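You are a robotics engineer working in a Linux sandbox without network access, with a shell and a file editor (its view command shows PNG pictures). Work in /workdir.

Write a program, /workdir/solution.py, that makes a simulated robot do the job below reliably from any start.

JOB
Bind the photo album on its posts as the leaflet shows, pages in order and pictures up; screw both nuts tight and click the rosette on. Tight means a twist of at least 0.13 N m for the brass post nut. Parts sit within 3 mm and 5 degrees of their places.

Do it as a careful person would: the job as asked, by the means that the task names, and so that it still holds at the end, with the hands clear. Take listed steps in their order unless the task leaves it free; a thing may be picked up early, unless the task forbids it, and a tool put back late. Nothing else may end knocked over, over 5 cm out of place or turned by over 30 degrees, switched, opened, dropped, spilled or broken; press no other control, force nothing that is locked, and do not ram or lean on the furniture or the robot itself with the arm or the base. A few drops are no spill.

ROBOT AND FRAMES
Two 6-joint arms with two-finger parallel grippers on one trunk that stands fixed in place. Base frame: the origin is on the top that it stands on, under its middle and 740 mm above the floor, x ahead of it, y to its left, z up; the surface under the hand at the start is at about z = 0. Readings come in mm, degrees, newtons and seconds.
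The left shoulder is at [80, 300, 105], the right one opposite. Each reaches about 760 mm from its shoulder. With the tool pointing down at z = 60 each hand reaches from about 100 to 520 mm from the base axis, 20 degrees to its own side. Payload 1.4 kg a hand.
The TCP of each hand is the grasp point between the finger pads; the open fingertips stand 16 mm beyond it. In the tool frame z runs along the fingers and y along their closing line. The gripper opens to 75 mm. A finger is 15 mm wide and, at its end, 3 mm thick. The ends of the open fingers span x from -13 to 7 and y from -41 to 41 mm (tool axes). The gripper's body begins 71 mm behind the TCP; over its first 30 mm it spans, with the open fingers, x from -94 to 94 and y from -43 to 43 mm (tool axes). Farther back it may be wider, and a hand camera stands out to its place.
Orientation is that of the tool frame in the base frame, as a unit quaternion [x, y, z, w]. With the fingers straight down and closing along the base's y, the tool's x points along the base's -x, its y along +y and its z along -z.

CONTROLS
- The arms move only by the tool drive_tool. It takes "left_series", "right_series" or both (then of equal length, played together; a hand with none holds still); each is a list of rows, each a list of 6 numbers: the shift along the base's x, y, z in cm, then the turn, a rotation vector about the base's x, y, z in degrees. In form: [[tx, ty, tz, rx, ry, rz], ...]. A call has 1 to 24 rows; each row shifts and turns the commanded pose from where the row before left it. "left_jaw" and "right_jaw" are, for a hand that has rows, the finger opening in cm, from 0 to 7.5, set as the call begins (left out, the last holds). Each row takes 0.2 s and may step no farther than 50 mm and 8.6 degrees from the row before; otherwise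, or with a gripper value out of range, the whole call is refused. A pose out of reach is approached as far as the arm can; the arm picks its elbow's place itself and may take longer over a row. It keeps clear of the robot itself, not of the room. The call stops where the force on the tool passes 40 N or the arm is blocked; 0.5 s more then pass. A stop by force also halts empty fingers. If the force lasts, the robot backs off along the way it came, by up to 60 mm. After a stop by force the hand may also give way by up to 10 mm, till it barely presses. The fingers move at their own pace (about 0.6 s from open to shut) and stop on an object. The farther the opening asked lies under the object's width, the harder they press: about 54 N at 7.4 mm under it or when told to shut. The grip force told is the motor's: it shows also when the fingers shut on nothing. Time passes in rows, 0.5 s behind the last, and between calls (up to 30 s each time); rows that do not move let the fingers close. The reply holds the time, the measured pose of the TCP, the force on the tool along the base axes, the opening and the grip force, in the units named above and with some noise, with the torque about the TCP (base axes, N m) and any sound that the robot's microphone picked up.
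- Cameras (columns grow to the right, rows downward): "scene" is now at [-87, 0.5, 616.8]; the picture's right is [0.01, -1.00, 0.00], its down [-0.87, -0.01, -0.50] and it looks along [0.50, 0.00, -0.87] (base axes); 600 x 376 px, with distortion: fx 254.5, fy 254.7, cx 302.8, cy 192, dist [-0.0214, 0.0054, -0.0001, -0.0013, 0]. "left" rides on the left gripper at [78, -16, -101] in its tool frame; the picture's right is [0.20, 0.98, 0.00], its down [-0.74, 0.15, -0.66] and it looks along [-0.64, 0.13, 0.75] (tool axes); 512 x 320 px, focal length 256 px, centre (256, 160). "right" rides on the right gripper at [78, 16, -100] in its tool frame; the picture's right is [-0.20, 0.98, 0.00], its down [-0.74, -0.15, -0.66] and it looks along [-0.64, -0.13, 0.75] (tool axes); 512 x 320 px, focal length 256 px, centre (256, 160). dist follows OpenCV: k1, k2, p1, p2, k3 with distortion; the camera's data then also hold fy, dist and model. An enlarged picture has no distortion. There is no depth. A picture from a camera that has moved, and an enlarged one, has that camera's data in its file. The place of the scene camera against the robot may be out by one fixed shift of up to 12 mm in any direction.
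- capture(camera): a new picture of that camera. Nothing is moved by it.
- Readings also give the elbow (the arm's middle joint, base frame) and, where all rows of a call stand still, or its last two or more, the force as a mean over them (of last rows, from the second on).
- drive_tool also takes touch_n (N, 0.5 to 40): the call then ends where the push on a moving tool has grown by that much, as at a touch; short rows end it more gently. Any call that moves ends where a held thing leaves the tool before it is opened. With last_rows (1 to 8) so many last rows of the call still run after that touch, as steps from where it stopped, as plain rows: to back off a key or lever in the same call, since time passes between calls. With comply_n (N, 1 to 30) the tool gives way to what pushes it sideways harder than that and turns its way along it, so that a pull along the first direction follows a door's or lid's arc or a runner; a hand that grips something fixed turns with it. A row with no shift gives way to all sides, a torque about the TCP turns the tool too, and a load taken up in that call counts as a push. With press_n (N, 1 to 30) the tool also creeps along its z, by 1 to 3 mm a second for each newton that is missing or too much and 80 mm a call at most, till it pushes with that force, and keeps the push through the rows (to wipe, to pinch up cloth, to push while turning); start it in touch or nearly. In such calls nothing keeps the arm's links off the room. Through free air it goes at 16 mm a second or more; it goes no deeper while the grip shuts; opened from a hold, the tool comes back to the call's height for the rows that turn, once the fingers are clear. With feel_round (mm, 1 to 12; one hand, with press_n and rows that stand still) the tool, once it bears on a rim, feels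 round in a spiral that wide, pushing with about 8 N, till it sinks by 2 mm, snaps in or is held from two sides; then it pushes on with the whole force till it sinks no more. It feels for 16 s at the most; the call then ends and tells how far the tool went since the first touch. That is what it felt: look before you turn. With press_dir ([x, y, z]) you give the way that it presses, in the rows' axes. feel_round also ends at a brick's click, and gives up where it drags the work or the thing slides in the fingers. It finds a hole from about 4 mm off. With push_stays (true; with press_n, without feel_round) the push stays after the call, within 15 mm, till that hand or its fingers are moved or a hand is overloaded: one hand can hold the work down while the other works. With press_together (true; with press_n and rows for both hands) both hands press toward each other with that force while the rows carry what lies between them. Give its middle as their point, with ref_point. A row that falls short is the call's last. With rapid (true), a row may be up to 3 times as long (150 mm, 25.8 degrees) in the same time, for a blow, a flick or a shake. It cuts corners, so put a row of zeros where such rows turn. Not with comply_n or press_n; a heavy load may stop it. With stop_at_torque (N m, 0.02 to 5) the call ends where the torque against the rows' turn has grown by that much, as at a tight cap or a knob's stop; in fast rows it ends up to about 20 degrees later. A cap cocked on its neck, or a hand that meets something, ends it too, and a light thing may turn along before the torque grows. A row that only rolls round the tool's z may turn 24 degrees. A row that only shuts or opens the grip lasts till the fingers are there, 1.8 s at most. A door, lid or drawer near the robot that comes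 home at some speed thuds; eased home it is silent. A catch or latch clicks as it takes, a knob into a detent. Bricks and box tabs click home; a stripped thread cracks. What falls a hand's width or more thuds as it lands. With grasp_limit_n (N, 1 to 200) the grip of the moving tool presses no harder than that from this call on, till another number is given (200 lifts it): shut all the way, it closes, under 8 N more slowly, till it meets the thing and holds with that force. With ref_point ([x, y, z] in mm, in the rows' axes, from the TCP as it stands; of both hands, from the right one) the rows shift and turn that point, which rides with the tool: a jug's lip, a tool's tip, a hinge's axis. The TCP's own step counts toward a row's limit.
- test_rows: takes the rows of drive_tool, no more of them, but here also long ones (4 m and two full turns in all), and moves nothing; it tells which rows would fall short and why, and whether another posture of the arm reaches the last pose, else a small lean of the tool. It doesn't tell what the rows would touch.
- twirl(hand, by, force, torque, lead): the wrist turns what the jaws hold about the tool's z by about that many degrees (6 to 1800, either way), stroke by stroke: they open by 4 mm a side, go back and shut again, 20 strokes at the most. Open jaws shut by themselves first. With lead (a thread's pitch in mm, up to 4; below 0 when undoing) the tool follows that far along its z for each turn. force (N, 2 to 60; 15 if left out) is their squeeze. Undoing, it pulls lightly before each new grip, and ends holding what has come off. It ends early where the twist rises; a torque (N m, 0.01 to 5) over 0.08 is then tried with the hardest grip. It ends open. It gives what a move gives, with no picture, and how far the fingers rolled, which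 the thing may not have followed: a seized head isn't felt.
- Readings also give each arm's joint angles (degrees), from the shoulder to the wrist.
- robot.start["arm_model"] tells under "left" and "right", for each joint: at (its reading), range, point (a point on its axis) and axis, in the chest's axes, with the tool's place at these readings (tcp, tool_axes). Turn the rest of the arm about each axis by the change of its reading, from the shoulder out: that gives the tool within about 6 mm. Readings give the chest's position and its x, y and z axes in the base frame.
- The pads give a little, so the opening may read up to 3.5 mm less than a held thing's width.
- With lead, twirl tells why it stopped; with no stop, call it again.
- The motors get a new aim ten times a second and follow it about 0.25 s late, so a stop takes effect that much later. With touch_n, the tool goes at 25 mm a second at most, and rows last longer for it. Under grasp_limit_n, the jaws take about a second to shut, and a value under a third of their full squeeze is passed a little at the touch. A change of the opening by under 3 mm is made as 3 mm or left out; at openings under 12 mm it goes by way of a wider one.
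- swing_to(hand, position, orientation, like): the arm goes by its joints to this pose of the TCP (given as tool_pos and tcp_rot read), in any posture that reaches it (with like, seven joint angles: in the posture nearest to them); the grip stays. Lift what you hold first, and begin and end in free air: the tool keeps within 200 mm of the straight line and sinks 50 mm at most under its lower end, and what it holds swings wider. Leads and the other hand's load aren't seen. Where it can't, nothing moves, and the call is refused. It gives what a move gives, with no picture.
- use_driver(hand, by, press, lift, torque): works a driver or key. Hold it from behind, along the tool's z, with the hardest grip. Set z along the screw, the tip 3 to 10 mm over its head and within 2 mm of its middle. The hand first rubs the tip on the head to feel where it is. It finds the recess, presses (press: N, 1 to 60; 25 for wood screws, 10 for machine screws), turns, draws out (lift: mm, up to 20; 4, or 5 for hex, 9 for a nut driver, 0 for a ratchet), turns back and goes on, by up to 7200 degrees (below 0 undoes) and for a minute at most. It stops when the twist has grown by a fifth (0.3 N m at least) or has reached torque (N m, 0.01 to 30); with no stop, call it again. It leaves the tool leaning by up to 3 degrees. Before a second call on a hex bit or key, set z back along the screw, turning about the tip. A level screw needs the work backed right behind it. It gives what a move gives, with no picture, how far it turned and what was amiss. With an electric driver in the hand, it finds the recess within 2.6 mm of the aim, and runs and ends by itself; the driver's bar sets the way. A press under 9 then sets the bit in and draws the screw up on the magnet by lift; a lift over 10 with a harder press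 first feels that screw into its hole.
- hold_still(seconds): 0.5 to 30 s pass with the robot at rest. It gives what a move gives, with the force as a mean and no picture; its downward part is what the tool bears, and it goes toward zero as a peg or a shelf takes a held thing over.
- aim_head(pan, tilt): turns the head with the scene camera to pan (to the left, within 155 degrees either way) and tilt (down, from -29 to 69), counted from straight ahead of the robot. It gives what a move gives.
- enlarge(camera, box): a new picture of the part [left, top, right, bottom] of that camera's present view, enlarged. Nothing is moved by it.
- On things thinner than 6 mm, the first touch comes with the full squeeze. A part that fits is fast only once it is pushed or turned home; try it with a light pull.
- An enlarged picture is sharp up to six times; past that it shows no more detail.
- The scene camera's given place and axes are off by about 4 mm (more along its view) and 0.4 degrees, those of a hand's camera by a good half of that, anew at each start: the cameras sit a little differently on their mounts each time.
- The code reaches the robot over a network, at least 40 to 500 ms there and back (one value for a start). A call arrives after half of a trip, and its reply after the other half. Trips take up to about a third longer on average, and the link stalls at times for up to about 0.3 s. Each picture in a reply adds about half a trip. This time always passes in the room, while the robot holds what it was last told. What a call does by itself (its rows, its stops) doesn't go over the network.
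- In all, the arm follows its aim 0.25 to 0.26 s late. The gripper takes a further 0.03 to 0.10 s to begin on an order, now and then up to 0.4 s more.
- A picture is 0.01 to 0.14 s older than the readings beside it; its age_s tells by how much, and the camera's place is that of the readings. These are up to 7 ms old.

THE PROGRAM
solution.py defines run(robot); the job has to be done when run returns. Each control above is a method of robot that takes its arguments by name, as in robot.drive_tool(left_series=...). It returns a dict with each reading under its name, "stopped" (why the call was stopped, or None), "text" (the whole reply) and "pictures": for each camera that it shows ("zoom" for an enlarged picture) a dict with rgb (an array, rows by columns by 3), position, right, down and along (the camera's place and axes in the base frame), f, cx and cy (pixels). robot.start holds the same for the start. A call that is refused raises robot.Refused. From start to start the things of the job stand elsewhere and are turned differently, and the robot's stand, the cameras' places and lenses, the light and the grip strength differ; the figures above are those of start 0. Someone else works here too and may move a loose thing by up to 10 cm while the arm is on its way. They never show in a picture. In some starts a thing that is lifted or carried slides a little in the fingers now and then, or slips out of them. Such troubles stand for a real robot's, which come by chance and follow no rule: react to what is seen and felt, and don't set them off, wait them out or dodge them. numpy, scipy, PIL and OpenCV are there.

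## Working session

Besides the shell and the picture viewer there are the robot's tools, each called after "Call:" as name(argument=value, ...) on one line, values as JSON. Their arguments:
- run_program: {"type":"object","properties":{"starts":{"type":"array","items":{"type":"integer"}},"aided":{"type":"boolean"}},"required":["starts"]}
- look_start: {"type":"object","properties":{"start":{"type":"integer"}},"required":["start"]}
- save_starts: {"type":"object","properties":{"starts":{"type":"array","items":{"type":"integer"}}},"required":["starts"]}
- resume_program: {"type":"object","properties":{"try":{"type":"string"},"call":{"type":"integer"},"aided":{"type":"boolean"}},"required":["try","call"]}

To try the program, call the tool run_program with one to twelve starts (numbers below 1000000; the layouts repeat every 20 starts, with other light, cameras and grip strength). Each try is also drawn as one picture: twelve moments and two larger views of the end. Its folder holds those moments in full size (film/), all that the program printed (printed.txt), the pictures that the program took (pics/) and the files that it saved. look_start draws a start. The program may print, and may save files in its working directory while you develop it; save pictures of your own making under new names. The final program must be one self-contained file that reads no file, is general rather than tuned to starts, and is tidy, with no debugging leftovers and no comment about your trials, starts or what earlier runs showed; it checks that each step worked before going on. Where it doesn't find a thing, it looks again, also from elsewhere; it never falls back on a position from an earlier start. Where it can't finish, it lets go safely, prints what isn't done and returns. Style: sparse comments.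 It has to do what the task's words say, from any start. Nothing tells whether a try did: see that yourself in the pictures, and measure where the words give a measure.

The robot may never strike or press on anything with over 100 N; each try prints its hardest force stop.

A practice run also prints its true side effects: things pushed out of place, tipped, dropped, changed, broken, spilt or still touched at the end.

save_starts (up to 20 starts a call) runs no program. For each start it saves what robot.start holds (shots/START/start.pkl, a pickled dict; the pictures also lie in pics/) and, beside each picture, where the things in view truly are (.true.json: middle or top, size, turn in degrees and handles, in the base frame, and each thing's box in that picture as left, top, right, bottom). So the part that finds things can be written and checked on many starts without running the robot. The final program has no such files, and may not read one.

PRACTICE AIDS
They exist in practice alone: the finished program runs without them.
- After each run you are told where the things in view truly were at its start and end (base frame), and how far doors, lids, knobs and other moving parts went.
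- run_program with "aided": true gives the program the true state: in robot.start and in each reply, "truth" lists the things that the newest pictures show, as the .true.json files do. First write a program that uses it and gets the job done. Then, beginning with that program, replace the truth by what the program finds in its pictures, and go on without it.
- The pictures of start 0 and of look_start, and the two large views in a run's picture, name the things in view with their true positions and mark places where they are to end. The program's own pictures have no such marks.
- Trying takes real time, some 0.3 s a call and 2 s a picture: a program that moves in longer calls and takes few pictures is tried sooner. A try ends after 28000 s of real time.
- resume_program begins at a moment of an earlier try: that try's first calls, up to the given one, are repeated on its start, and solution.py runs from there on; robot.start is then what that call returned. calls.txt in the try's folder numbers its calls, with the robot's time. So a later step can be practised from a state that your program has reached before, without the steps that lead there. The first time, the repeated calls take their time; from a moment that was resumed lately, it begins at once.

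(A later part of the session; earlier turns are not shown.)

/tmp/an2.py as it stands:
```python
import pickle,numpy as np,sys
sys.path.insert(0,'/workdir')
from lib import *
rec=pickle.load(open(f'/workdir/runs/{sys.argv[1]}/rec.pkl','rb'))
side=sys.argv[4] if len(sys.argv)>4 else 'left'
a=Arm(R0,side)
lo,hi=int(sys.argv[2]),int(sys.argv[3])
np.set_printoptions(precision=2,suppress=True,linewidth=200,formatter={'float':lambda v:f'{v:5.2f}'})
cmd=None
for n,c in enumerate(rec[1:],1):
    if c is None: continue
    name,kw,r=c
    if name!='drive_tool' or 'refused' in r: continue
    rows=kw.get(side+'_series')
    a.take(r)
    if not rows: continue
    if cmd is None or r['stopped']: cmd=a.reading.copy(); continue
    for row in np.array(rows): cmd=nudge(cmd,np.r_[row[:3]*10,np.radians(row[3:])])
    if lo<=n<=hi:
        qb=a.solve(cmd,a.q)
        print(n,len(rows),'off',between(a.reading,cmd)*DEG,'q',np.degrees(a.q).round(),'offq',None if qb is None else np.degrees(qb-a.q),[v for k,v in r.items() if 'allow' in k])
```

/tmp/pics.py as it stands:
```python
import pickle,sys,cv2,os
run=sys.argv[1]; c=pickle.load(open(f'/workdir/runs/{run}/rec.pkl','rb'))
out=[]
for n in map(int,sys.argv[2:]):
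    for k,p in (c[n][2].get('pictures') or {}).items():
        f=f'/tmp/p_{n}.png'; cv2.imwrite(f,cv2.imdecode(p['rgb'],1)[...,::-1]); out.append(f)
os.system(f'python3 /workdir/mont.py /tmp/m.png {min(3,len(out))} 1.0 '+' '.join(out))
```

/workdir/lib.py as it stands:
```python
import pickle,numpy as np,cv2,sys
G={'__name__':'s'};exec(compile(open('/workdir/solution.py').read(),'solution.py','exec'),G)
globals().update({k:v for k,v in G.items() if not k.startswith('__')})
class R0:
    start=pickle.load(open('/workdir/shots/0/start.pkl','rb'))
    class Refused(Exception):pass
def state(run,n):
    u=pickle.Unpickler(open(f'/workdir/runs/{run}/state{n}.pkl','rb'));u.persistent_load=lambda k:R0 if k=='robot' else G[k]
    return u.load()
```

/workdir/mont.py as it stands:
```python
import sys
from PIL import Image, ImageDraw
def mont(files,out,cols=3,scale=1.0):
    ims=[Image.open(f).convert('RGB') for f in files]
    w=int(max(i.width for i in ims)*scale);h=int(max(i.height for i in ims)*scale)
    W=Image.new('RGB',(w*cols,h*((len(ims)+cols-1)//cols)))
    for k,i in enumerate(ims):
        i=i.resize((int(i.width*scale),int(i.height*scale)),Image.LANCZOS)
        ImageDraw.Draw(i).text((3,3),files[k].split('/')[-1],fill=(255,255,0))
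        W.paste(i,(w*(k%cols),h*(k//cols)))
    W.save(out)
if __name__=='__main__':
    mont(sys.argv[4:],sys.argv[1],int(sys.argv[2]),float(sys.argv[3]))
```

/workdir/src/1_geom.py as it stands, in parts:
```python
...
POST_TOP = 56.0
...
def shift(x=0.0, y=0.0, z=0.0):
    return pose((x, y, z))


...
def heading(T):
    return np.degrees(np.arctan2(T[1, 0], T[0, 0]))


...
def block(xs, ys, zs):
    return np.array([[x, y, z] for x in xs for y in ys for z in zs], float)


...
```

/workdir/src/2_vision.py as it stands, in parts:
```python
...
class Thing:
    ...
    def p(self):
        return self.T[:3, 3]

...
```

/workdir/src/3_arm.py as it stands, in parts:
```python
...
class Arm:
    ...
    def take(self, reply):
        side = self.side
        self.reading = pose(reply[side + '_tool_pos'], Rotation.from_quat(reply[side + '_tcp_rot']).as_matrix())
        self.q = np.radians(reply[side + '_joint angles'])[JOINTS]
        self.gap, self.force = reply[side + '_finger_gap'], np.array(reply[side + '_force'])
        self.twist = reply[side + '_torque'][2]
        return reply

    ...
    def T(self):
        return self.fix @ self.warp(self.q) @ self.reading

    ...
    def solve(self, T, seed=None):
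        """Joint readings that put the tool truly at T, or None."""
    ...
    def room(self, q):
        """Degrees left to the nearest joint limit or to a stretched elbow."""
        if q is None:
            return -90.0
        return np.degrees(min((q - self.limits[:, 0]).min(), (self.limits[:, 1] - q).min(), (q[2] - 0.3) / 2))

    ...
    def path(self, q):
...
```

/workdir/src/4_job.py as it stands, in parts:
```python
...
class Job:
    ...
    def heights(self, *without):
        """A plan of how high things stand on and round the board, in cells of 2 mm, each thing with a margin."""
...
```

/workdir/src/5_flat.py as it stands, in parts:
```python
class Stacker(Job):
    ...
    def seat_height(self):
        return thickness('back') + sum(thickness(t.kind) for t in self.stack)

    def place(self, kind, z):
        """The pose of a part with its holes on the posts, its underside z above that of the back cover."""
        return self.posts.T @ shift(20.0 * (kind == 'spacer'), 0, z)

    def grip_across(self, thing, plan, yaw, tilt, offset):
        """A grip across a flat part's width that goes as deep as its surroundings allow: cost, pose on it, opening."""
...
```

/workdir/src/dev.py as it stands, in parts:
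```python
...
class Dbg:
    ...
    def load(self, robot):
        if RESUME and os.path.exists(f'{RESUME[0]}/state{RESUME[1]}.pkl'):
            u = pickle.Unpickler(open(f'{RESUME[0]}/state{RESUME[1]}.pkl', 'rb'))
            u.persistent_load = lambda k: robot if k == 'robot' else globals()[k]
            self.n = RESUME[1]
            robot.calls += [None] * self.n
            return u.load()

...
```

View /tmp/m2.png

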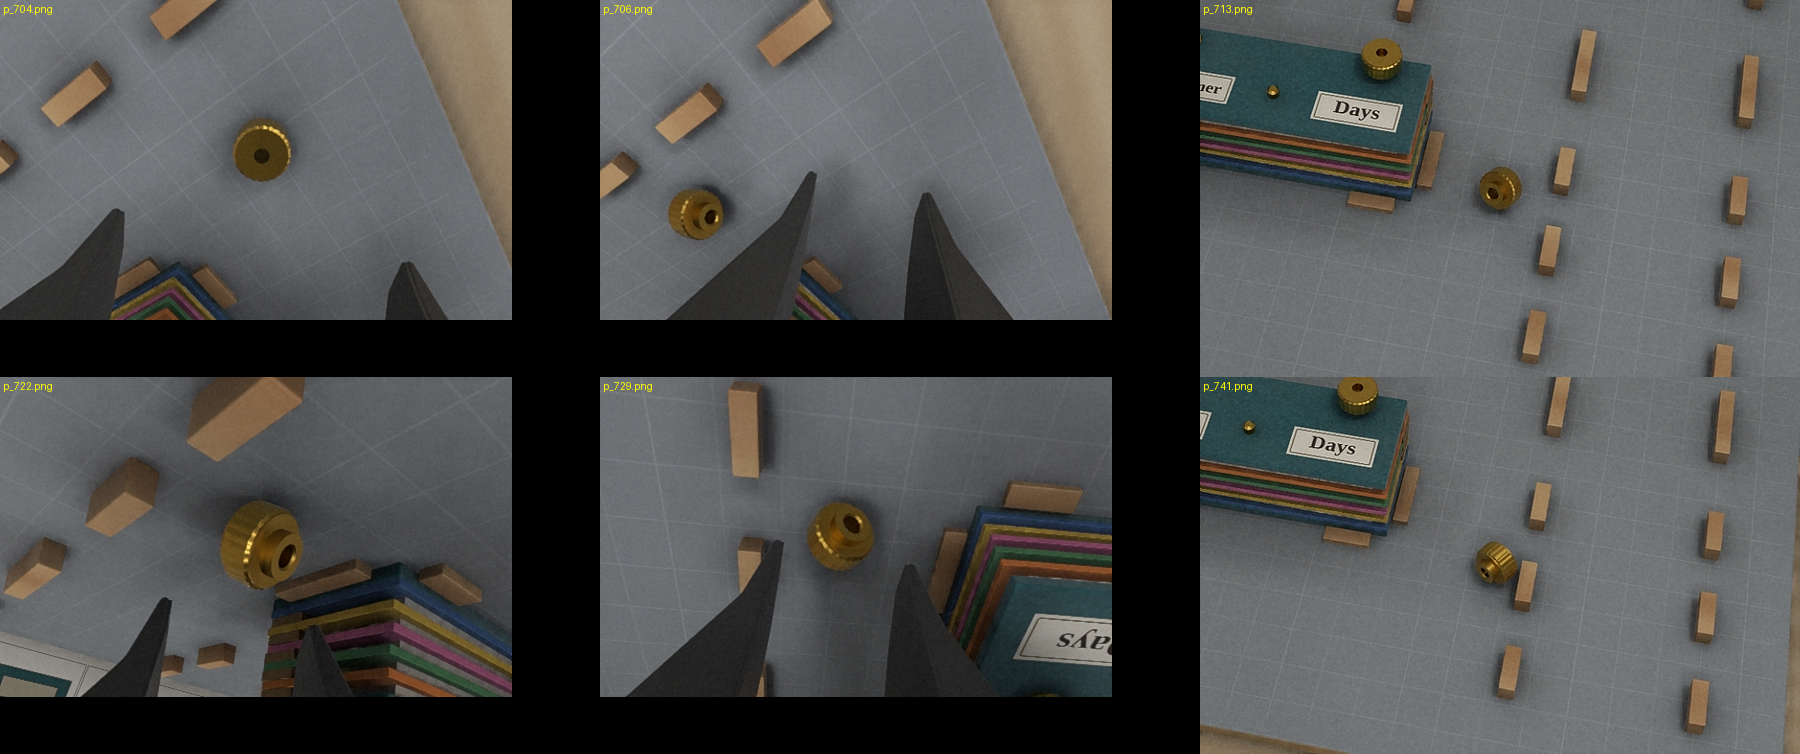

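View /tmp/m.png

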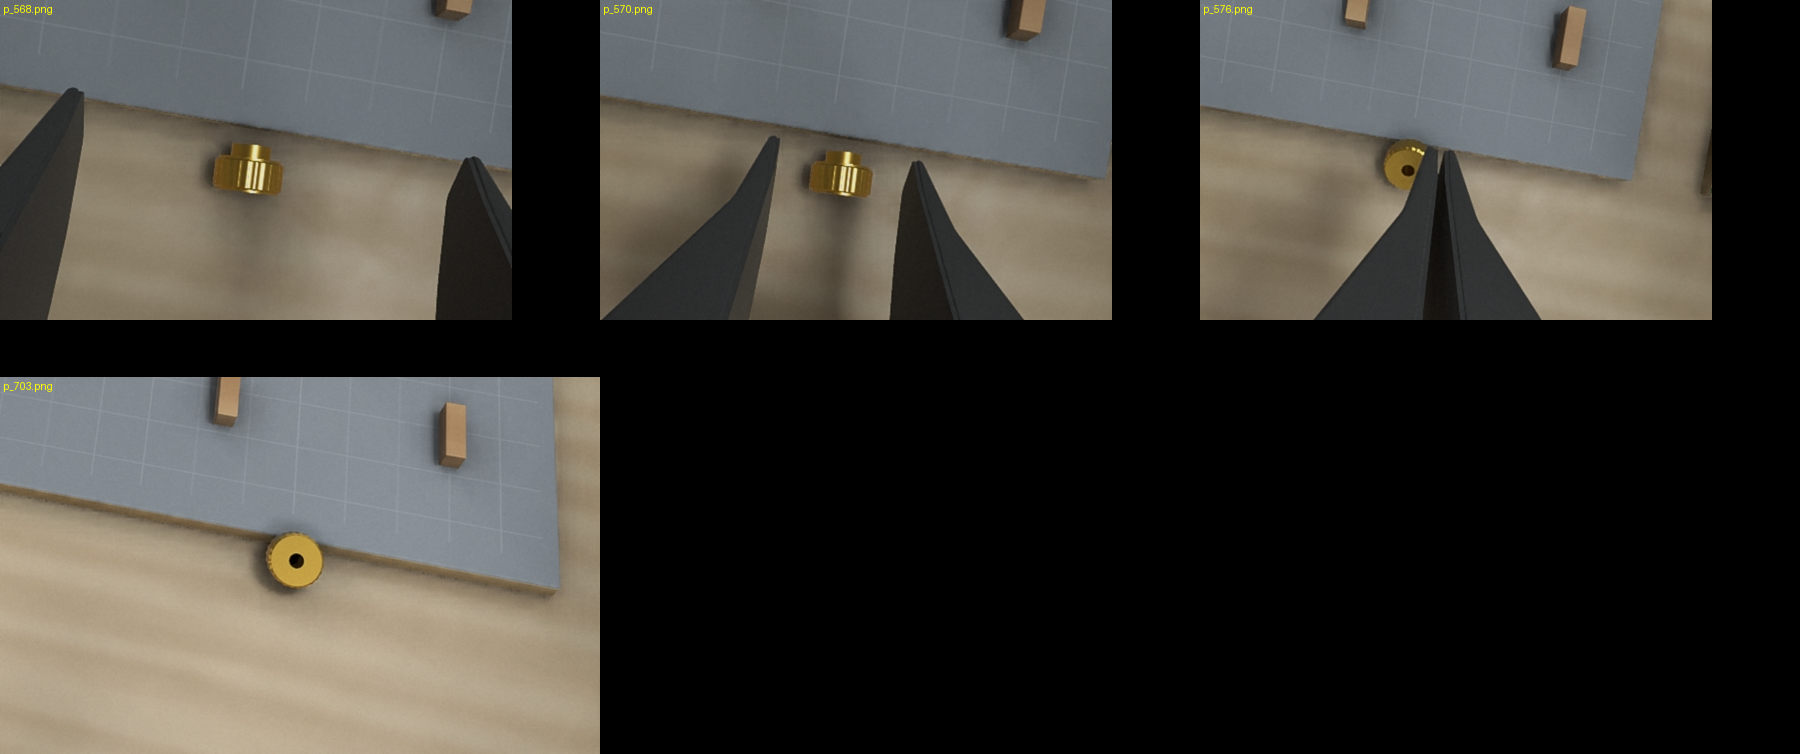

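```bash
cd /workdir && sed -n '/^\[727 /,/^\[736 /p' runs/033_start38/log.txt | cut -c1-170; python3 /tmp/an2.py 033_start38 728 737 left | cut -c1-200; python3 /tmp/an2.py 033_start37 569 577 left | cut -c1-200; grep -h -E "at grip|gripped nut|holds" runs/033_start*/log.txt | grep -A2 -B1 "gripped nut" | grep -E "holds|gripped nut" | cut -c1-130 | grep -v "gripped nut 19"
```

```text
[727 914s 1401r]    axis [-0.73  0.15  0.67] 511.55 497.95
[727 914s 1401r]    evidence -1.62
[727 914s 1401r]    axis [-0.73  0.15  0.67] 511.87 497.99
[727 914s 1401r]    evidence -1.62
[727 914s 1401r]    round nut [328.61  60.65  19.33] [ 0.73 -0.15 -0.67] (47, 0.54) 174.55
[729 917s 1403r]    axis [-0.73  0.15  0.67] 684.01 665.33
[729 917s 1403r]    evidence -1.58
[729 917s 1403r]    axis [-0.73  0.15  0.67] 676.24 659.13
[729 917s 1403r]    evidence -1.54
[729 917s 1403r]    round nut [328.94  59.74  20.15] [ 0.73 -0.15 -0.67] (51, 0.61) 168.1
[734 924s 1406r] at grip [-1.07  1.01 -0.9   0.27  0.24  0.11] [ 1.3 -1.1 -0.3]
[735 927s 1410r] gripped nut 0.0 [-1.  -0.2  0. ]
[741 934s 1416r]    axis [ 0.8  -0.58 -0.1 ] 161.1 149.33
[741 934s 1416r]    evidence 3.09
[741 934s 1416r]    axis [ 0.8  -0.58 -0.1 ] 161.07 149.6
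[741 934s 1416r]    evidence 3.01
[741 934s 1416r]    round nut [310.32  47.28  15.86] [ 0.8  -0.58 -0.1 ] (34, 0.65) 161.38
Trouble with the second nut: the nut cannot be gripped where it lies.
[744 934s 1418r] TROUBLE ^^^^^
  File "solution.py", line 1729, in fit_nut
    arm, nut = self.mount('nut', k)
               ~~~~~~~~~~^^^^^^^^^^
  File "solution.py", line 1723, in mount
    thing = arm.load or self.fetch(kind, arm)
                        ~~~~~~~~~~^^^^^^^^^^^
  File "solution.py", line 1515, in fetch
    arm, yaw, tilt, rise, down = self.plan_round(thing, user)
                                 ~~~~~~~~~~~~~~~^^^^^^^^^^^^^
  File "solution.py", line 1485, in plan_round
    raise Trouble(f'the {thing.kind} cannot be gripped where it lies')
<run_path>.Trouble: the nut cannot be gripped where it lies

[747 941s 1420r] SAVED 747
Trouble with the second nut: the nut cannot be gripped where it lies.
[747 941s 1420r] TROUBLE ^^^^^
  File "solution.py", line 1729, in fit_nut
    arm, nut = self.mount('nut', k)
               ~~~~~~~~~~^^^^^^^^^^
  File "solution.py", line 1723, in mount
    thing = arm.load or self.fetch(kind, arm)
                        ~~~~~~~~~~^^^^^^^^^^^
  File "solution.py", line 1515, in fetch
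    arm, yaw, tilt, rise, down = self.plan_round(thing, user)
                                 ~~~~~~~~~~~~~~~^^^^^^^^^^^^^
  File "solution.py", line 1485, in plan_round
    raise Trouble(f'the {thing.kind} cannot be gripped where it lies')
<run_path>.Trouble: the nut cannot be gripped where it lies

[750 945s 1422r] SAVED 750
Trouble with the second nut: the nut cannot be gripped where it lies.
[750 945s 1422r] TROUBLE ^^^^^
  File "solution.py", line 1729, in fit_nut
    arm, nut = self.mount('nut', k)
               ~~~~~~~~~~^^^^^^^^^^
  File "solution.py", line 1723, in mount
    thing = arm.load or self.fetch(kind, arm)
                        ~~~~~~~~~~^^^^^^^^^^^
  File "solution.py", line 1515, in fetch
    arm, yaw, tilt, rise, down = self.plan_round(thing, user)
                                 ~~~~~~~~~~~~~~~^^^^^^^^^^^^^
  File "solution.py", line 1485, in plan_round
    raise Trouble(f'the {thing.kind} cannot be gripped where it lies')
<run_path>.Trouble: the nut cannot be gripped where it lies

[752 948s 1424r] SAVED 752
Trouble with the second nut: the nut cannot be gripped where it lies.
[752 948s 1424r] TROUBLE ^^^^^
  File "solution.py", line 1729, in fit_nut
    arm, nut = self.mount('nut', k)
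               ~~~~~~~~~~^^^^^^^^^^
  File "solution.py", line 1723, in mount
    thing = arm.load or self.fetch(kind, arm)
                        ~~~~~~~~~~^^^^^^^^^^^
  File "solution.py", line 1515, in fetch
    arm, yaw, tilt, rise, down = self.plan_round(thing, user)
                                 ~~~~~~~~~~~~~~~^^^^^^^^^^^^^
  File "solution.py", line 1485, in plan_round
    raise Trouble(f'the {thing.kind} cannot be gripped where it lies')
<run_path>.Trouble: the nut cannot be gripped where it lies

[754 951s 1425r] SAVED 754
Trouble with the second nut: the nut cannot be gripped where it lies.
[754 951s 1425r] TROUBLE ^^^^^
  File "solution.py", line 1729, in fit_nut
    arm, nut = self.mount('nut', k)
               ~~~~~~~~~~^^^^^^^^^^
  File "solution.py", line 1723, in mount
    thing = arm.load or self.fetch(kind, arm)
                        ~~~~~~~~~~^^^^^^^^^^^
  File "solution.py", line 1515, in fetch
    arm, yaw, tilt, rise, down = self.plan_round(thing, user)
                                 ~~~~~~~~~~~~~~~^^^^^^^^^^^^^
  File "solution.py", line 1485, in plan_round
    raise Trouble(f'the {thing.kind} cannot be gripped where it lies')
<run_path>.Trouble: the nut cannot be gripped where it lies

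[756 953s 1426r] SAVED 756
Trouble with the second nut: the nut cannot be gripped where it lies.
[756 953s 1426r] TROUBLE ^^^^^
  File "solution.py", line 1729, in fit_nut
    arm, nut = self.mount('nut', k)
               ~~~~~~~~~~^^^^^^^^^^
  File "solution.py", line 1723, in mount
    thing = arm.load or self.fetch(kind, arm)
                        ~~~~~~~~~~^^^^^^^^^^^
  File "solution.py", line 1515, in fetch
    arm, yaw, tilt, rise, down = self.plan_round(thing, user)
                                 ~~~~~~~~~~~~~~~^^^^^^^^^^^^^
  File "solution.py", line 1485, in plan_round
    raise Trouble(f'the {thing.kind} cannot be gripped where it lies')
<run_path>.Trouble: the nut cannot be gripped where it lies

Not done: the second nut, the rosette.
728 4 off [-1.07  1.67  0.09 -0.01  0.76 -0.53] q [36.00 28.00 86.00 65.00 88.00 32.00] offq [-0.33  0.13 -0.10  0.44 -0.51 -0.77] [[150.0, -80.0]]
730 3 off [-1.28  1.59 -3.10  0.08  0.77 -0.35] q [36.00 29.00 88.00 63.00 88.00 32.00] offq [-0.21  0.39  0.33 -0.17 -0.41 -0.57] [[150.0, -80.0]]
731 4 off [-0.49  1.25 -2.25  0.16  0.74 -0.24] q [36.00 29.00 90.00 60.00 88.00 32.00] offq [-0.20  0.59 -0.25  0.38 -0.40 -0.34] [[160.0, -80.0]]
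732 2 off [-0.50  1.42 -0.70  0.24  0.72 -0.13] q [36.00 30.00 89.00 60.00 88.00 32.00] offq [-0.20  0.53 -0.47  0.69 -0.31 -0.24] [[160.0, -80.0]]
733 2 off [-1.62  2.08 -0.94  0.20  0.81 -0.13] q [36.00 30.00 89.00 60.00 88.00 32.00] offq [-0.19  0.22  0.03  0.52 -0.33 -0.42] [[160.0, -80.0]]
734 2 off [-0.53  1.04  0.01 -0.07  0.56 -0.25] q [36.00 30.00 89.00 60.00 88.00 32.00] offq [-0.21  0.11 -0.17  0.38 -0.41 -0.45] [[160.0, -80.0]]
735 2 off [-1.53  1.44 -0.59 -0.17  0.79 -0.14] q [36.00 30.00 89.00 60.00 88.00 32.00] offq [-0.31  0.11  0.13  0.28 -0.61 -0.45] [[160.0, -80.0]]
736 2 off [-1.53  1.44 -0.59 -0.17  0.79 -0.14] q [36.00 30.00 89.00 60.00 88.00 32.00] offq [-0.31  0.11  0.13  0.28 -0.61 -0.45] [[160.0, -80.0]]
737 6 off [-0.43  1.60 -0.44 -0.18  0.79 -0.02] q [36.00 27.00 77.00 75.00 88.00 32.00] offq [-0.39  0.22 -0.12  0.42 -0.61 -0.43] [[160.0, -80.0]]
569 4 off [-2.11  1.31  0.44  0.21 -0.51  0.07] q [95.00 33.00 91.00 56.00 128.00 -83.00] offq [ 0.45  0.17 -0.08  0.53  0.48  0.68] [[30.0, -210.0]]
571 4 off [-1.98  1.74 -0.50 -0.15 -0.25  0.13] q [95.00 35.00 92.00 54.00 128.00 -82.00] offq [ 0.36 -0.09  0.42  0.00  0.32  0.71] [[30.0, -210.0]]
572 4 off [-1.38  1.32 -0.96  0.37 -0.07 -0.10] q [95.00 36.00 93.00 52.00 128.00 -82.00] offq [ 0.27  0.08  0.27  0.16  0.15  0.20] [[30.0, -210.0]]
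573 2 off [-1.48  1.32  0.34  0.41 -0.18 -0.21] q [95.00 36.00 93.00 51.00 128.00 -82.00] offq [ 0.27  0.08  0.07  0.46  0.25  0.10] [[30.0, -210.0]]
574 4 off [-1.61  1.19  2.38  0.26 -0.18 -0.13] q [95.00 34.00 92.00 55.00 128.00 -82.00] offq [ 0.29 -0.17 -0.18  0.78  0.25  0.22] [[30.0, -210.0]]
577 2 off [-0.39 -0.29 -0.06 -0.36 -0.10  0.09] q [95.00 30.00 85.00 65.00 128.00 -82.00] offq [ 0.06 -0.08  0.34 -0.44  0.23  0.14] [[30.0, -210.0]]
[548 639s 782r] holds 19.1 [-2.2   0.26  9.8 ] [-0.39 -0.27 -0.23  0.63  0.19 -0.06] (40, 0.54)
[679 875s 1274r] holds 19.5 [-2.13  0.53  8.91] [ 0.57  1.2   0.17 -0.5  -0.15 -0.01] (38, 0.52)
[644 752s 1050r] holds 19.4 [-1.12  0.02 10.9 ] [ 1.03 -0.08 -0.36 -0.35 -0.22 -0.28] (41, 0.49)
[784 994s 1530r] holds 19.9 [-1.68  0.32 10.83] [-0.07  0.35  0.35 -0.3   0.68 -0.18] (34, 0.45)
[587 603s 762r] holds 19.8 [-1.21  0.34  8.1 ] [-0.31  0.37  0.85  0.68 -0.26  0.13] (38, 0.49)
[719 822s 1240r] holds 19.5 [-2.15  0.41  9.95] [-0.7  -1.29  0.68 -0.04 -0.1  -0.11] (34, 0.45)
[538 525s 731r] holds 19.4 [-2.74  0.3   9.4 ] [-0.95 -0.91  0.28 -0.25  0.3   0.02] (30, 0.41)
[679 748s 1316r] holds 19.4 [-1.86 -0.38 13.18] [ 2.22  0.26 -0.83 -0.03  1.02 -0.78] (28, 0.35)
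[703 787s 1349r] holds 19.9 [-1.57  0.46  9.92] [-0.62  0.14  0.11 -0.01  0.64  0.05] (34, 0.45)
[635 567s 827r] holds 19.8 [-2.38  0.22 10.77] [-0.66 -0.7   0.1   0.21 -0.97 -0.15] (31, 0.41)
[661 605s 858r] holds 19.8 [-1.28  0.32  9.92] [ 0.26  0.36 -0.05  0.22  0.97  0.07] (44, 0.53)
[791 814s 1352r] holds 19.4 [ 1.76  0.21 16.01] [ 0.31 -0.3  -0.49 -0.94 -0.16 -0.02] (40, 0.63)
[815 849s 1381r] holds 19.6 [-0.05  0.29 10.71] [ 0.62  0.66 -0.75 -0.08  0.02 -0.58] (46, 0.52)
[838 883s 1416r] holds 19.6 [-2.79  0.74  8.57] [ 0.81  0.64  1.02 -0.58  1.07 -0.06] (34, 0.41)
[576 562s 755r] holds 6.7 [-3.6  -0.88 10.36] [-2.17  0.86 -0.74 -0.25  0.05 -0.2 ] (0, 0.0)
[595 591s 777r] holds 19.7 [-1.5  -1.37  9.15] [ 1.37 -0.7   1.39  0.41  0.17 -0.12] (33, 0.44)
[542 627s 816r] holds 19.6 [-3.1   0.57  8.47] [ 0.67  1.03  0.98 -0.18  0.09  0.07] (43, 0.58)
[689 857s 1350r] holds 19.7 [-3.82  0.56 21.41] [ 0.19  0.56  0.72 -0.02  0.41 -0.12] (49, 0.52)
[735 927s 1410r] gripped nut 0.0 [-1.  -0.2  0. ]
[501 573s 772r] holds 19.7 [-1.46  0.35  9.65] [-0.33 -0.03  0.92 -0.25 -0.2   0.02] (43, 0.52)
[616 782s 1370r] holds 19.2 [ 2.25  0.11 12.31] [ 2.68  1.35 -2.24 -0.15 -0.55 -0.08] (38, 0.48)
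```

```bash
cd /workdir && cat /tmp/an2.py; grep -E "grips|errors|Trouble with" runs/033_start26/log.txt | cut -c1-190 | head -14; python3 - <<'E'
import pickle,numpy as np
s=pickle.load(open('/workdir/shots/0/start.pkl','rb'))
m=s['arm_model']['right'];print(m['range'],m['at'],m['point'],m['tcp'])
E
```

```text
import pickle,numpy as np,sys
sys.path.insert(0,'/workdir')
from lib import *
rec=pickle.load(open(f'/workdir/runs/{sys.argv[1]}/rec.pkl','rb'))
side=sys.argv[4] if len(sys.argv)>4 else 'left'
a=Arm(R0,side)
lo,hi=int(sys.argv[2]),int(sys.argv[3])
np.set_printoptions(precision=2,suppress=True,linewidth=200,formatter={'float':lambda v:f'{v:5.2f}'})
cmd=None
for n,c in enumerate(rec[1:],1):
    if c is None: continue
    name,kw,r=c
    if name!='drive_tool' or 'refused' in r: continue
    rows=kw.get(side+'_series')
    a.take(r)
    if not rows: continue
    if cmd is None or r['stopped']: cmd=a.reading.copy(); continue
    for row in np.array(rows): cmd=nudge(cmd,np.r_[row[:3]*10,np.radians(row[3:])])
    if lo<=n<=hi:
        qb=a.solve(cmd,a.q)
        print(n,len(rows),'off',between(a.reading,cmd)*DEG,'q',np.degrees(a.q).round(),'offq',None if qb is None else np.degrees(qb-a.q),[v for k,v in r.items() if 'allow' in k])
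[38 40s 46r] errors left [-0.49 -0.61  0.06 -2.46 -2.17 -1.32] [-17.2    8.39  -1.19] [-5.2   0.69  3.64] [ 3.72  0.   -2.16] cast [-0.07  0.06]
[51 62s 60r] errors right [ 0.11  0.6   0.77  4.27  1.37 -2.04] [9.81 4.95 1.38] [-1.83 -0.5  -1.66] [ 2.59  0.61 -0.31] cast [-0.02  0.04]
[51 62s 60r] grips blue left -9.93 [ 0.    1.75 12.5 ] 90.0 0.0 75
[105 103s 111r] grips spacer left -7.98 [ 0.    1.75 12.5 ] 90.0 0.0 36.0
Trouble with the spacer part: the spacer part does not go on the posts.
[208 186s 240r] grips yellow right -1.43 [  0.   -21.29  12.21] -90.0 28.0 75
Trouble with the yellow part: the yellow part has moved.
[229 209s 260r] grips yellow right -1.43 [  0.   -21.29  12.21] -90.0 28.0 75
Trouble with the yellow part: the grip missed the yellow part.
Trouble with the yellow part: no yellow part is to be seen.
Trouble with the yellow part: no yellow part is to be seen.
Trouble with the yellow part: no yellow part is to be seen.
Trouble with the yellow part: no yellow part is to be seen.
[[-148.0, 173.0], [-88.0, 118.0], [0.0, 0.0], [2.0, 175.0], [-88.0, 88.0], [2.0, 178.0], [-118.0, 118.0]] [0.24, 24.84, 0.0, 72.8, 82.23, 89.8, 0.42] [[60.0, -300.0, -40.9], [80.0, -299.9, 0.0], [80.0, -299.9, 0.0], [190.9, -299.4, 239.6], [441.7, -298.4, 266.5], [481.4, -298.2, 192.6], [442.0, -298.3, 157.2]] [398.2, -297.7, 26.1]
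```

```bash
cd /workdir && cat > /tmp/an3.py <<'E'
import pickle,glob,numpy as np,sys
# wrist pitch against elbow over all runs
rows=[]
for f in sorted(glob.glob('/workdir/runs/033_start*/rec.pkl')):
    c=pickle.load(open(f,'rb'))
    for side in ('left','right'):
        v=[(n,*np.array(x[2][side+'_joint angles'])[[1,3,4,5,6]],np.linalg.norm(x[2][side+'_torque'])) for n,x in enumerate(c) if n and x and x[0]=='drive_tool' and side+'_series' in x[1] and side+'_torque' in x[2]]
        v=np.array(v); k=v[:,3].argmax(); j=v[:,6].argmax()
        print(f.split('start')[1][:2],side[0],'max q3',v[k].round(1).tolist(),' max torque',v[j].round(1).tolist())
E
python3 /tmp/an3.py
```

```text
20 l max q3 [100.0, 40.4, 67.4, 87.6, 81.5, -53.8, 0.0]  max torque [99.0, 40.6, 73.2, 81.8, 81.8, -53.1, 1.2]
20 r max q3 [184.0, 57.1, 23.6, 88.4, 79.8, -38.9, 0.1]  max torque [173.0, 42.1, 61.7, 60.3, 75.8, -38.8, 0.4]
23 l max q3 [413.0, -10.2, 104.1, 85.0, 65.2, -89.3, 0.1]  max torque [791.0, 24.1, 86.2, 68.0, 88.7, 36.0, 0.3]
23 r max q3 [145.0, 49.9, 39.1, 84.5, 71.1, -63.9, 0.1]  max torque [198.0, 42.1, 58.0, 62.3, 71.9, -37.0, 0.4]
24 l max q3 [473.0, 43.9, 50.2, 83.6, 90.5, -54.0, 0.0]  max torque [945.0, 3.1, 137.6, 45.2, 57.6, 74.1, 0.6]
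24 r max q3 [46.0, 26.4, 74.5, 83.7, 92.0, -52.0, 0.1]  max torque [339.0, 41.0, 61.6, 58.4, 70.5, -41.8, 0.3]
26 l max q3 [37.0, 3.5, 102.0, 85.1, 67.2, -107.1, 0.0]  max torque [147.0, 19.8, 93.6, 69.3, 92.9, -60.4, 0.3]
26 r max q3 [46.0, 30.8, 64.5, 81.4, 91.4, -45.5, 0.1]  max torque [236.0, 57.8, 24.6, 70.9, 63.6, -57.7, 1.3]
28 l max q3 [514.0, 41.4, 55.4, 85.4, 90.1, -62.0, 0.0]  max torque [817.0, 12.9, 102.3, 66.5, 90.1, 37.7, 0.2]
28 r max q3 [43.0, 28.3, 67.8, 82.6, 87.2, 6.9, 0.0]  max torque [884.0, -15.5, 111.9, 66.2, 89.8, -0.4, 0.1]
30 l max q3 [187.0, 19.8, 87.0, 87.5, 65.3, -117.4, 0.0]  max torque [293.0, 11.8, 108.7, 64.7, 102.3, -74.1, 0.5]
30 r max q3 [41.0, 28.4, 70.0, 82.5, 86.7, 4.5, 0.1]  max torque [231.0, 20.3, 71.6, 65.7, 78.2, -20.3, 0.1]
31 l max q3 [226.0, 41.1, 55.9, 84.5, 90.4, -80.0, 0.0]  max torque [96.0, 32.2, 86.2, 66.0, 95.3, -45.6, 0.4]
31 r max q3 [43.0, 35.0, 57.3, 84.2, 86.5, 0.8, 0.0]  max torque [675.0, -2.6, 149.8, 39.0, 125.1, -76.0, 1.1]
33 l max q3 [457.0, 46.3, 46.0, 85.9, 86.8, -58.3, 0.1]  max torque [347.0, 30.2, 84.6, 68.6, 83.7, -50.9, 0.6]
33 r max q3 [151.0, 51.7, 35.5, 85.4, 71.6, -65.2, 0.0]  max torque [199.0, 39.8, 65.4, 57.3, 77.7, -33.5, 0.6]
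34 l max q3 [213.0, 45.3, 46.7, 84.9, 89.3, -29.1, 0.0]  max torque [104.0, 31.9, 86.6, 73.8, 83.8, -55.3, 0.8]
34 r max q3 [46.0, 30.9, 66.3, 84.1, 93.3, -44.8, 0.0]  max torque [50.0, 26.7, 68.9, 67.0, 69.9, -48.7, 0.1]
37 l max q3 [426.0, 44.6, 48.0, 84.9, 89.8, -54.0, 0.0]  max torque [320.0, 36.0, 76.1, 77.6, 82.1, -49.2, 0.8]
37 r max q3 [170.0, 49.0, 40.6, 83.1, 72.4, -67.2, 0.1]  max torque [240.0, 42.1, 58.1, 61.0, 76.7, -37.2, 0.3]
38 l max q3 [284.0, 45.1, 47.9, 85.5, 87.5, -38.7, 0.0]  max torque [265.0, 22.7, 96.8, 68.4, 86.1, -61.8, 0.6]
38 r max q3 [41.0, 30.1, 68.4, 82.5, 87.9, 4.9, 0.1]  max torque [273.0, -15.2, 111.9, 65.9, 89.5, -0.8, 0.1]
39 l max q3 [267.0, 46.5, 45.6, 83.0, 88.9, -31.9, 0.0]  max torque [756.0, 5.0, 111.9, 56.6, 91.2, -61.8, 0.3]
39 r max q3 [44.0, 26.2, 70.0, 83.4, 87.2, 6.2, 0.1]  max torque [618.0, -12.8, 106.7, 65.2, 75.3, -27.9, 0.1]
```

```bash
cd /workdir && cat > /tmp/an4.py <<'E'
import pickle,numpy as np,sys
np.set_printoptions(precision=1,suppress=True,linewidth=200)
c=pickle.load(open(f'/workdir/runs/{sys.argv[1]}/rec.pkl','rb'));side=sys.argv[4]
for n in range(int(sys.argv[2]),int(sys.argv[3])+1):
    name,kw,r=c[n]
    if name=='drive_tool' and side+'_series' in kw:
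        print(n,len(kw[side+'_series']),np.array(r[side+'_tool_pos']),'q',np.array(r[side+'_joint angles'])[[0,1,3,4,5,6]],'F',np.array(r[side+'_force']),'M',r[side+'_torque'],r[side+'_finger_gap'],(r['stopped'] or '')[:50])
E
python3 /tmp/an4.py 033_start26 208 246 right; python3 /tmp/an4.py 033_start20 96 104 left;python3 /tmp/an4.py 033_start20 176 190 right; python3 /tmp/pics.py 033_start26 216 218 2>&1 | tail -1; ls runs/033_start26 | grep -v state
```

```text
212 8 [515.3 -14.  106.6] q [ 27.9  55.4  28.7  75.4  63.9 -57.2] F [-5.8 -2.2 -2.2] M [0.0, -0.03, -0.03] 75.0 
217 2 [504.3 -20.3 111.4] q [ 27.8  51.3  35.1  74.2  63.9 -57.1] F [5.6 2.8 1.7] M [0.02, 0.04, 0.01] 75.0 
218 12 [ 278.7 -225.1  147.9] q [ 18.9 -14.9 111.7  66.1  89.9  -0.2] F [2.5 1.7 1.6] M [-0.01, 0.05, 0.01] 75.0 
219 7 [ 277.1 -379.2  144.5] q [-19.8 -14.8 112.4  65.5  90.2  -0.1] F [ 2.9 -0.9  2.2] M [0.01, -0.05, 0.07] 75.0 
221 10 [  99.  -528.8  149.9] q [-80.2 -14.8 111.3  66.2  90.2   0.1] F [ 0.6 -2.   0.7] M [-0.06, -0.02, -0.01] 75.0 
234 10 [ 273.3 -377.3  146.1] q [-20.1 -15.4 112.5  66.3  89.9   0.8] F [-1.4  0.8 -2.4] M [-0.01, 0.0, 0.02] 75.0 
235 17 [534.4  -7.4 114.9] q [ 27.5  57.8  23.5  73.9  63.8 -57.8] F [-5.9 -2.1 -2.8] M [0.2, -0.41, -0.06] 75.0 
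236 2 [541.6  -2.  112.7] q [ 27.6  57.8  24.6  70.9  63.6 -57.7] F [-6.3 -2.3 -2.6] M [0.57, -1.15, -0.01] 75.0 
237 3 [508.7 -16.1  98.2] q [ 27.9  54.7  31.8  75.   63.5 -56.8] F [-9.  -3.1 -5.2] M [0.55, -0.98, -0.02] 75.0 
239 4 [478.2 -32.6  57.3] q [ 27.8  53.3  42.6  75.3  63.5 -57. ] F [5.1 1.9 9.3] M [-0.05, -0.24, -0.09] 75.0 
241 7 [499.2 -18.1  52.3] q [ 28.   51.3  48.3  64.2  63.3 -55.3] F [-4.3 -3.8 18.9] M [-0.22, -0.4, -0.21] 74.5 
242 2 [532.9  -8.3  52.3] q [ 27.9  52.4  47.6  56.7  65.1 -57.9] F [-3.8 -5.   9.9] M [-0.05, -0.36, -0.05] 18.3 
243 2 [521.1  -8.8  45.2] q [ 28.1  52.7  48.   58.7  63.9 -57.7] F [-5.3 -2.6  3.4] M [0.0, -0.16, 0.01] 74.5 
96 4 [352.5  99.8  32.5] q [ 36.6  40.3  73.5  80.3  82.6 -53.2] F [ 2.7 -5.1 27.3] M [-0.23, -0.95, -0.1] 54.4 
99 2 [346.2  99.6  33.9] q [ 36.8  40.6  73.2  81.8  81.8 -53.1] F [-1.9 -5.  27.8] M [-0.26, -1.1, -0.23] 69.6 
100 5 [351.5 100.   60.1] q [ 36.2  40.4  67.4  87.6  81.5 -53.8] F [ 1.6 -1.6 -0.2] M [0.02, -0.03, -0.02] 70.4 
101 5 [345.7 240.3 102.2] q [ 19.3  10.2  98.7  74.3  88.8 -70.2] F [ 4.6 -1.3  0.5] M [-0.02, 0.0, -0.02] 75.2 
104 7 [231.6 281.2 144.7] q [ -6.1 -25.6 119.6  78.5  63.8 -66.6] F [ 1.1 -1.   1.2] M [0.05, 0.01, -0.01] 75.2 
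176 2 [351.3  84.3  45.8] q [ 51.1  43.   62.9  59.   75.6 -38.8] F [ 0.  -0.9  2.2] M [-0.01, -0.02, 0.0] 71.2 
177 4 [352.5  85.8  74.6] q [ 51.1  43.3  55.9  65.3  75.5 -38.8] F [-2.9 -3.9 -1.6] M [-0.01, -0.06, -0.03] 71.2 
178 5 [348.1 -59.4  99.1] q [ 44.   31.   70.8  79.1  88.2 -46.8] F [3.6 4.6 0.8] M [0.03, 0.01, -0.02] 75.2 
181 5 [355.1  84.9  94.3] q [ 52.3  53.   33.5  82.4  79.8 -38.9] F [5.  5.7 1.5] M [-0.08, 0.0, 0.0] 0.0 
183 2 [354.5  84.1  92.6] q [ 52.3  52.8  34.1  82.2  79.8 -38.9] F [1.2 0.7 0.3] M [0.03, -0.03, -0.01] 16.0 
184 2 [356.1  85.5 102.3] q [ 52.2  57.1  23.6  88.4  79.8 -38.9] F [2.1 5.2 1.1] M [-0.06, 0.02, 0.01] 16.0 
185 9 [ 242.1 -159.1  150. ] q [ 37.9 -15.1 111.4  66.5  90.2  -0.1] F [1.6 0.5 2.1] M [-0.04, 0.08, 0.04] 16.0 
186 10 [ 276.7 -379.6  144.3] q [-20.  -14.9 112.5  65.5  90.3   0.3] F [-1.  -1.1 -1.3] M [0.04, 0.04, 0.02] 16.0 
189 18 [352.5 -56.6 101.3] q [ 44.   32.   68.8  79.8  88.6 -47.3] F [0.9 1.2 1.4] M [-0.01, 0.06, -0.01] 75.2 
ValueError: max() iterable argument is empty
calls.txt
film
film.png
log.txt
pics
printed.txt
rec.pkl
solution.py
```

```bash
cd /workdir && grep SAVED runs/033_start26/log.txt | tr '\n' ' '; cat > /tmp/g2.py <<'E'
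import sys; sys.path.insert(0,'/workdir')
from lib import *
j=state('033_start26',208)
for t in j.loose: print(t.kind,t.p.round(),round(heading(t.T)))
print(j.posts.p)
t=[t for t in j.loose if t.kind=='yellow'][0]
plan=j.heights(t)
album=[j.place(t.kind,z) for z in (POST_TOP+16,j.seat_height()+6)]
for arm in j.arms:
  for yaw,tilt,off in block((90,-90),(0,-10,-20,-28,10,20),(-22,0,22)):
    cost,G,op=j.grip_across(t,plan,yaw,tilt,off)
    qs=[arm.solve(T@G) for T in [t.T,shift(z=24)@t.T]+album]
    r=[round(arm.room(q)) for q in qs]
    if min(r)>-3: print(arm.side,yaw,tilt,off,round(cost,1),r,np.degrees(qs[1]).round())
E
python3 /tmp/g2.py
```

```text
[0 0s 0r] SAVED 0 [20 11s 23r] SAVED 20 [24 11s 28r] SAVED 24 [38 40s 46r] SAVED 38 [51 62s 60r] SAVED 51 [105 103s 110r] SAVED 105 [163 156s 187r] SAVED 163 [208 186s 239r] SAVED 208 [219 204s 251r] SAVED 219 [249 252s 303r] SAVED 249 [271 272s 326r] SAVED 271 [293 292s 351r] SAVED 293 [315 312s 375r] SAVED 315 cover [421. 387.  19.] 0
green [246. 387.  19.] 0
orange [421.  -4.  19.] 0
pink [508. 387.  19.] 0
spacer [297.  -4.  19.] 0
spacer [347.  -4.  19.] 0
spacer [448. 191.  19.] 0
spacer [498. 192.  19.] 0
yellow [508.  -4.  19.] 0
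[341.98 191.66   9.  ]
left 90.0 20.0 -22.0 11.4 [-1, -1, 20, 20] [ 26.  67.  23.  84.  74. 119.]
left 90.0 20.0 0.0 7.0 [2, 2, 24, 24] [ 24.  60.  36.  78.  73. 116.]
left 90.0 20.0 22.0 11.4 [4, 4, 22, 29] [ 22.  56.  43.  75.  73. 114.]
right 90.0 -28.0 -22.0 8.2 [18, 15, 11, 19] [ 27.  50.  47.  63.  64. -58.]
```

```bash
cd /workdir && ls runs/033_start26/film | head -20; python3 - <<'E'
import pickle
c=pickle.load(open('/workdir/runs/033_start26/rec.pkl','rb'))
print([(n,c[n][0],c[n][1].get('camera')) for n in range(208,246) if c[n][0] in('capture','enlarge')])
E
python3 /tmp/pics.py 033_start26 215 238 240 222 226; ls shots/6/pics | head -3
```

```text
00_0s.png
01_16s.png
02_35s.png
03_64s.png
04_81s.png
05_106s.png
06_129s.png
07_162s.png
08_192s.png
09_240s.png
10_284s.png
11_335s.png
[(208, 'enlarge', 'right'), (211, 'capture', 'left'), (213, 'capture', 'right'), (222, 'enlarge', 'scene'), (223, 'enlarge', 'scene'), (224, 'enlarge', 'scene'), (225, 'enlarge', 'scene'), (226, 'enlarge', 'scene'), (227, 'enlarge', 'scene'), (228, 'enlarge', 'scene'), (229, 'enlarge', 'scene'), (233, 'capture', 'left'), (238, 'capture', 'right'), (240, 'capture', 'right')]
000_left.json
000_left.png
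000_left.true.json
```

View /tmp/m.png

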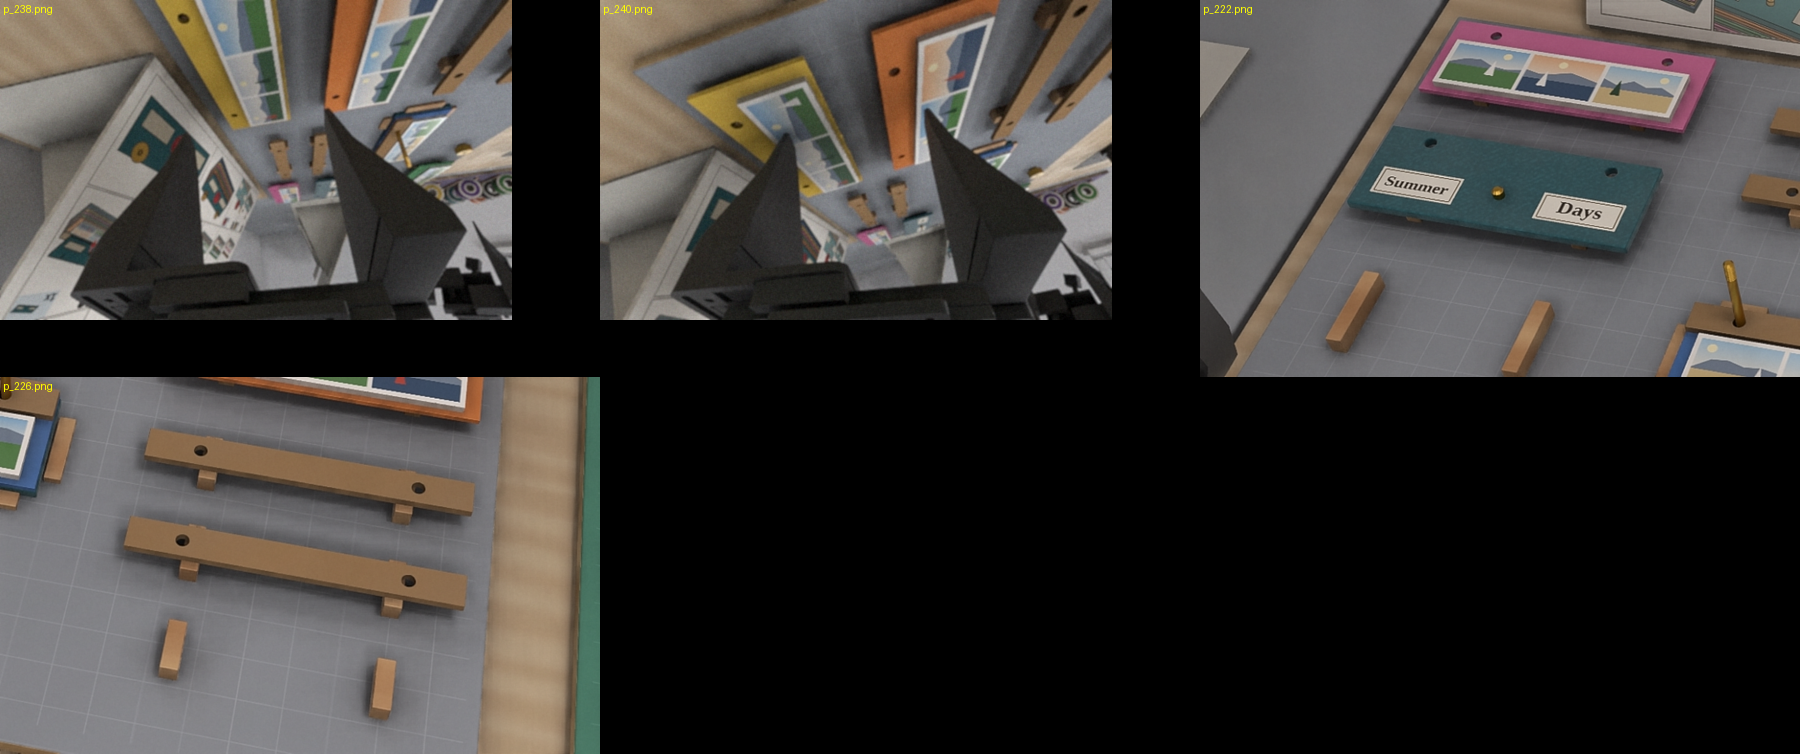

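View /workdir/runs/033_start26/film.png

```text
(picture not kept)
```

```bash
cd /workdir && ls runs | tail -6; cat > /tmp/g3.py <<'E'
import sys; sys.path.insert(0,'/workdir')
from lib import *
import copy
np.set_printoptions(precision=1,suppress=True,linewidth=200)
def go(run,st,k,ns,sh,srun=None):
    j=state(srun or run,st); a=j.arms[k]; b=copy.deepcopy(a); b.errors=np.zeros(27)
    c=pickle.load(open(f'/workdir/runs/{run}/rec.pkl','rb'))
    for n in ns:
        if n>=len(c) or not c[n] or c[n][0]!='drive_tool' or a.side+'_series' not in c[n][1] or 'refused' in c[n][2]: continue
        a.take(c[n][2]); a.fix=np.eye(4)
        if a.q[3]<1.2: continue
        q=b.solve(shift(*sh)@a.T,a.q)
        print(run,n,'read',np.degrees(a.q[1:4]),'true',None if q is None else np.degrees(q[1:4]),'M',np.linalg.norm(c[n][2][a.side+'_torque']).round(2),'pos',a.reading[:3,3])
go('033_start26',208,1,range(38,246),(7,-4,0))
for r in ('036_start26','037_start26'): go(r,208,1,range(208,300),(7,-4,0),'033_start26')
go('033_start20',152,1,range(181,186),(0,0,0))
E
python3 /tmp/g3.py | head -70
```

```text
033_start38
033_start39
034_start26
035_start26
036_start26
037_start26
033_start26 40 read [31.3 61.7 79.5] true [34.9 57.3 86. ] M 0.04 pos [341.3  -9.  133. ]
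033_start26 42 read [31.9 61.2 81.1] true [35.2 57.4 87.3] M 0.08 pos [297.5   6.8 132.3]
033_start26 46 read [30.8 64.5 81.4] true [33.6 61.4 87.3] M 0.05 pos [301.8   4.5 128.3]
033_start26 212 read [55.4 28.7 75.4] true None M 0.04 pos [515.3 -14.  106.6]
033_start26 217 read [51.3 35.1 74.2] true None M 0.05 pos [504.3 -20.3 111.4]
033_start26 235 read [57.8 23.5 73.9] true None M 0.46 pos [534.4  -7.4 114.9]
033_start26 236 read [57.8 24.6 70.9] true None M 1.28 pos [541.6  -2.  112.7]
033_start26 237 read [54.7 31.8 75. ] true None M 1.12 pos [508.7 -16.1  98.2]
033_start26 239 read [53.3 42.6 75.3] true [62.  27.5 87.7] M 0.26 pos [478.2 -32.6  57.3]
036_start26 223 read [45.  44.  79.1] true [52.3 32.2 89.6] M 0.12 pos [463.9 -44.2 116.4]
036_start26 225 read [48.1 37.7 77.7] true None M 0.47 pos [487.4 -33.2 123. ]
036_start26 227 read [51.1 32.7 75.8] true None M 0.73 pos [507.  -22.7 124. ]
036_start26 229 read [54.8 23.8 72.7] true None M 1.53 pos [537.7  -7.3 142.7]
036_start26 231 read [56.4 27.5 70.8] true None M 0.04 pos [537.3  -7.  110.2]
036_start26 233 read [58.  27.7 69.9] true None M 0.07 pos [539.8  -6.3  94.9]
036_start26 235 read [57.9 29.2 70. ] true None M 0.03 pos [535.7  -7.8  87.8]
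036_start26 237 read [49.9 40.  76.6] true [59.9 22.5 90. ] M 0.35 pos [486.5 -34.8  97.5]
036_start26 241 read [58.1 23.9 73.8] true None M 0.48 pos [535.5 -11.  109.8]
037_start26 222 read [42.2 48.9 80. ] true [48.8 38.4 89.7] M 0.11 pos [ 476.  -106.4  115.6]
037_start26 223 read [50.5 32.  75.7] true None M 0.43 pos [540.8 -83.1 133.5]
037_start26 224 read [43.4 49.9 80.3] true [49.5 40.5 89.4] M 0.36 pos [458.6 -80.5 101.9]
037_start26 225 read [52.  28.6 74.9] true None M 0.91 pos [533.7 -42.3 138.5]
037_start26 226 read [42.7 52.2 80.8] true [48.5 43.4 89.8] M 0.68 pos [433.3 -58.4  97.2]
037_start26 227 read [50.2 31.5 75.8] true None M 1.05 pos [510.3 -23.2 138.4]
037_start26 228 read [42.3 52.1 80.9] true [47.8 43.7 89.6] M 0.72 pos [419.1 -37.4 100.8]
037_start26 229 read [51.4 29.1 76. ] true None M 1.27 pos [495.7   8.  140. ]
037_start26 230 read [42.1 54.4 80.9] true [47.  47.2 89.1] M 0.79 pos [389.5 -14.4  92.5]
037_start26 231 read [46.  42.6 79.4] true [53.8 29.7 90.8] M 0.86 pos [428.6   9.9 115.1]
037_start26 232 read [42.1 50.5 81. ] true [47.  43.4 89.4] M 0.66 pos [343.3  47.9 109.1]
037_start26 233 read [52.1 27.4 75.7] true None M 1.19 pos [411.6 108.9 142.8]
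037_start26 234 read [45.9 44.9 79.8] true [52.8 34.  89.9] M 0.82 pos [436.1 -11.3 104.1]
037_start26 235 read [50.6 32.2 76.1] true None M 1.15 pos [513.9 -26.  131. ]
037_start26 236 read [49.4 33.3 76.6] true None M 1.13 pos [507.3 -27.9 134.5]
037_start26 237 read [50.2 34.6 77.1] true None M 1.1 pos [505.5 -42.3 118.3]
037_start26 238 read [50.3 33.2 76.7] true None M 1.25 pos [520.9 -60.9 123.2]Traceback (most recent call last):
  File "/tmp/g3.py", line 16, in <module>
    go('033_start20',152,1,range(181,186),(0,0,0))
    ~~^^^^^^^^^^^^^^^^^^^^^^^^^^^^^^^^^^^^^^^^^^^^
  File "/tmp/g3.py", line 6, in go
    j=state(srun or run,st); a=j.arms[k]; b=copy.deepcopy(a); b.errors=np.zeros(27)
  File "/workdir/lib.py", line 8, in state
    u=pickle.Unpickler(open(f'/workdir/runs/{run}/state{n}.pkl','rb'));u.persistent_load=lambda k:R0 if k=='robot' else G[k]
                       ~~~~^^^^^^^^^^^^^^^^^^^^^^^^^^^^^^^^^^^^^^^^^^
FileNotFoundError: [Errno 2] No such file or directory: '/workdir/runs/033_start20/state152.pkl'
```

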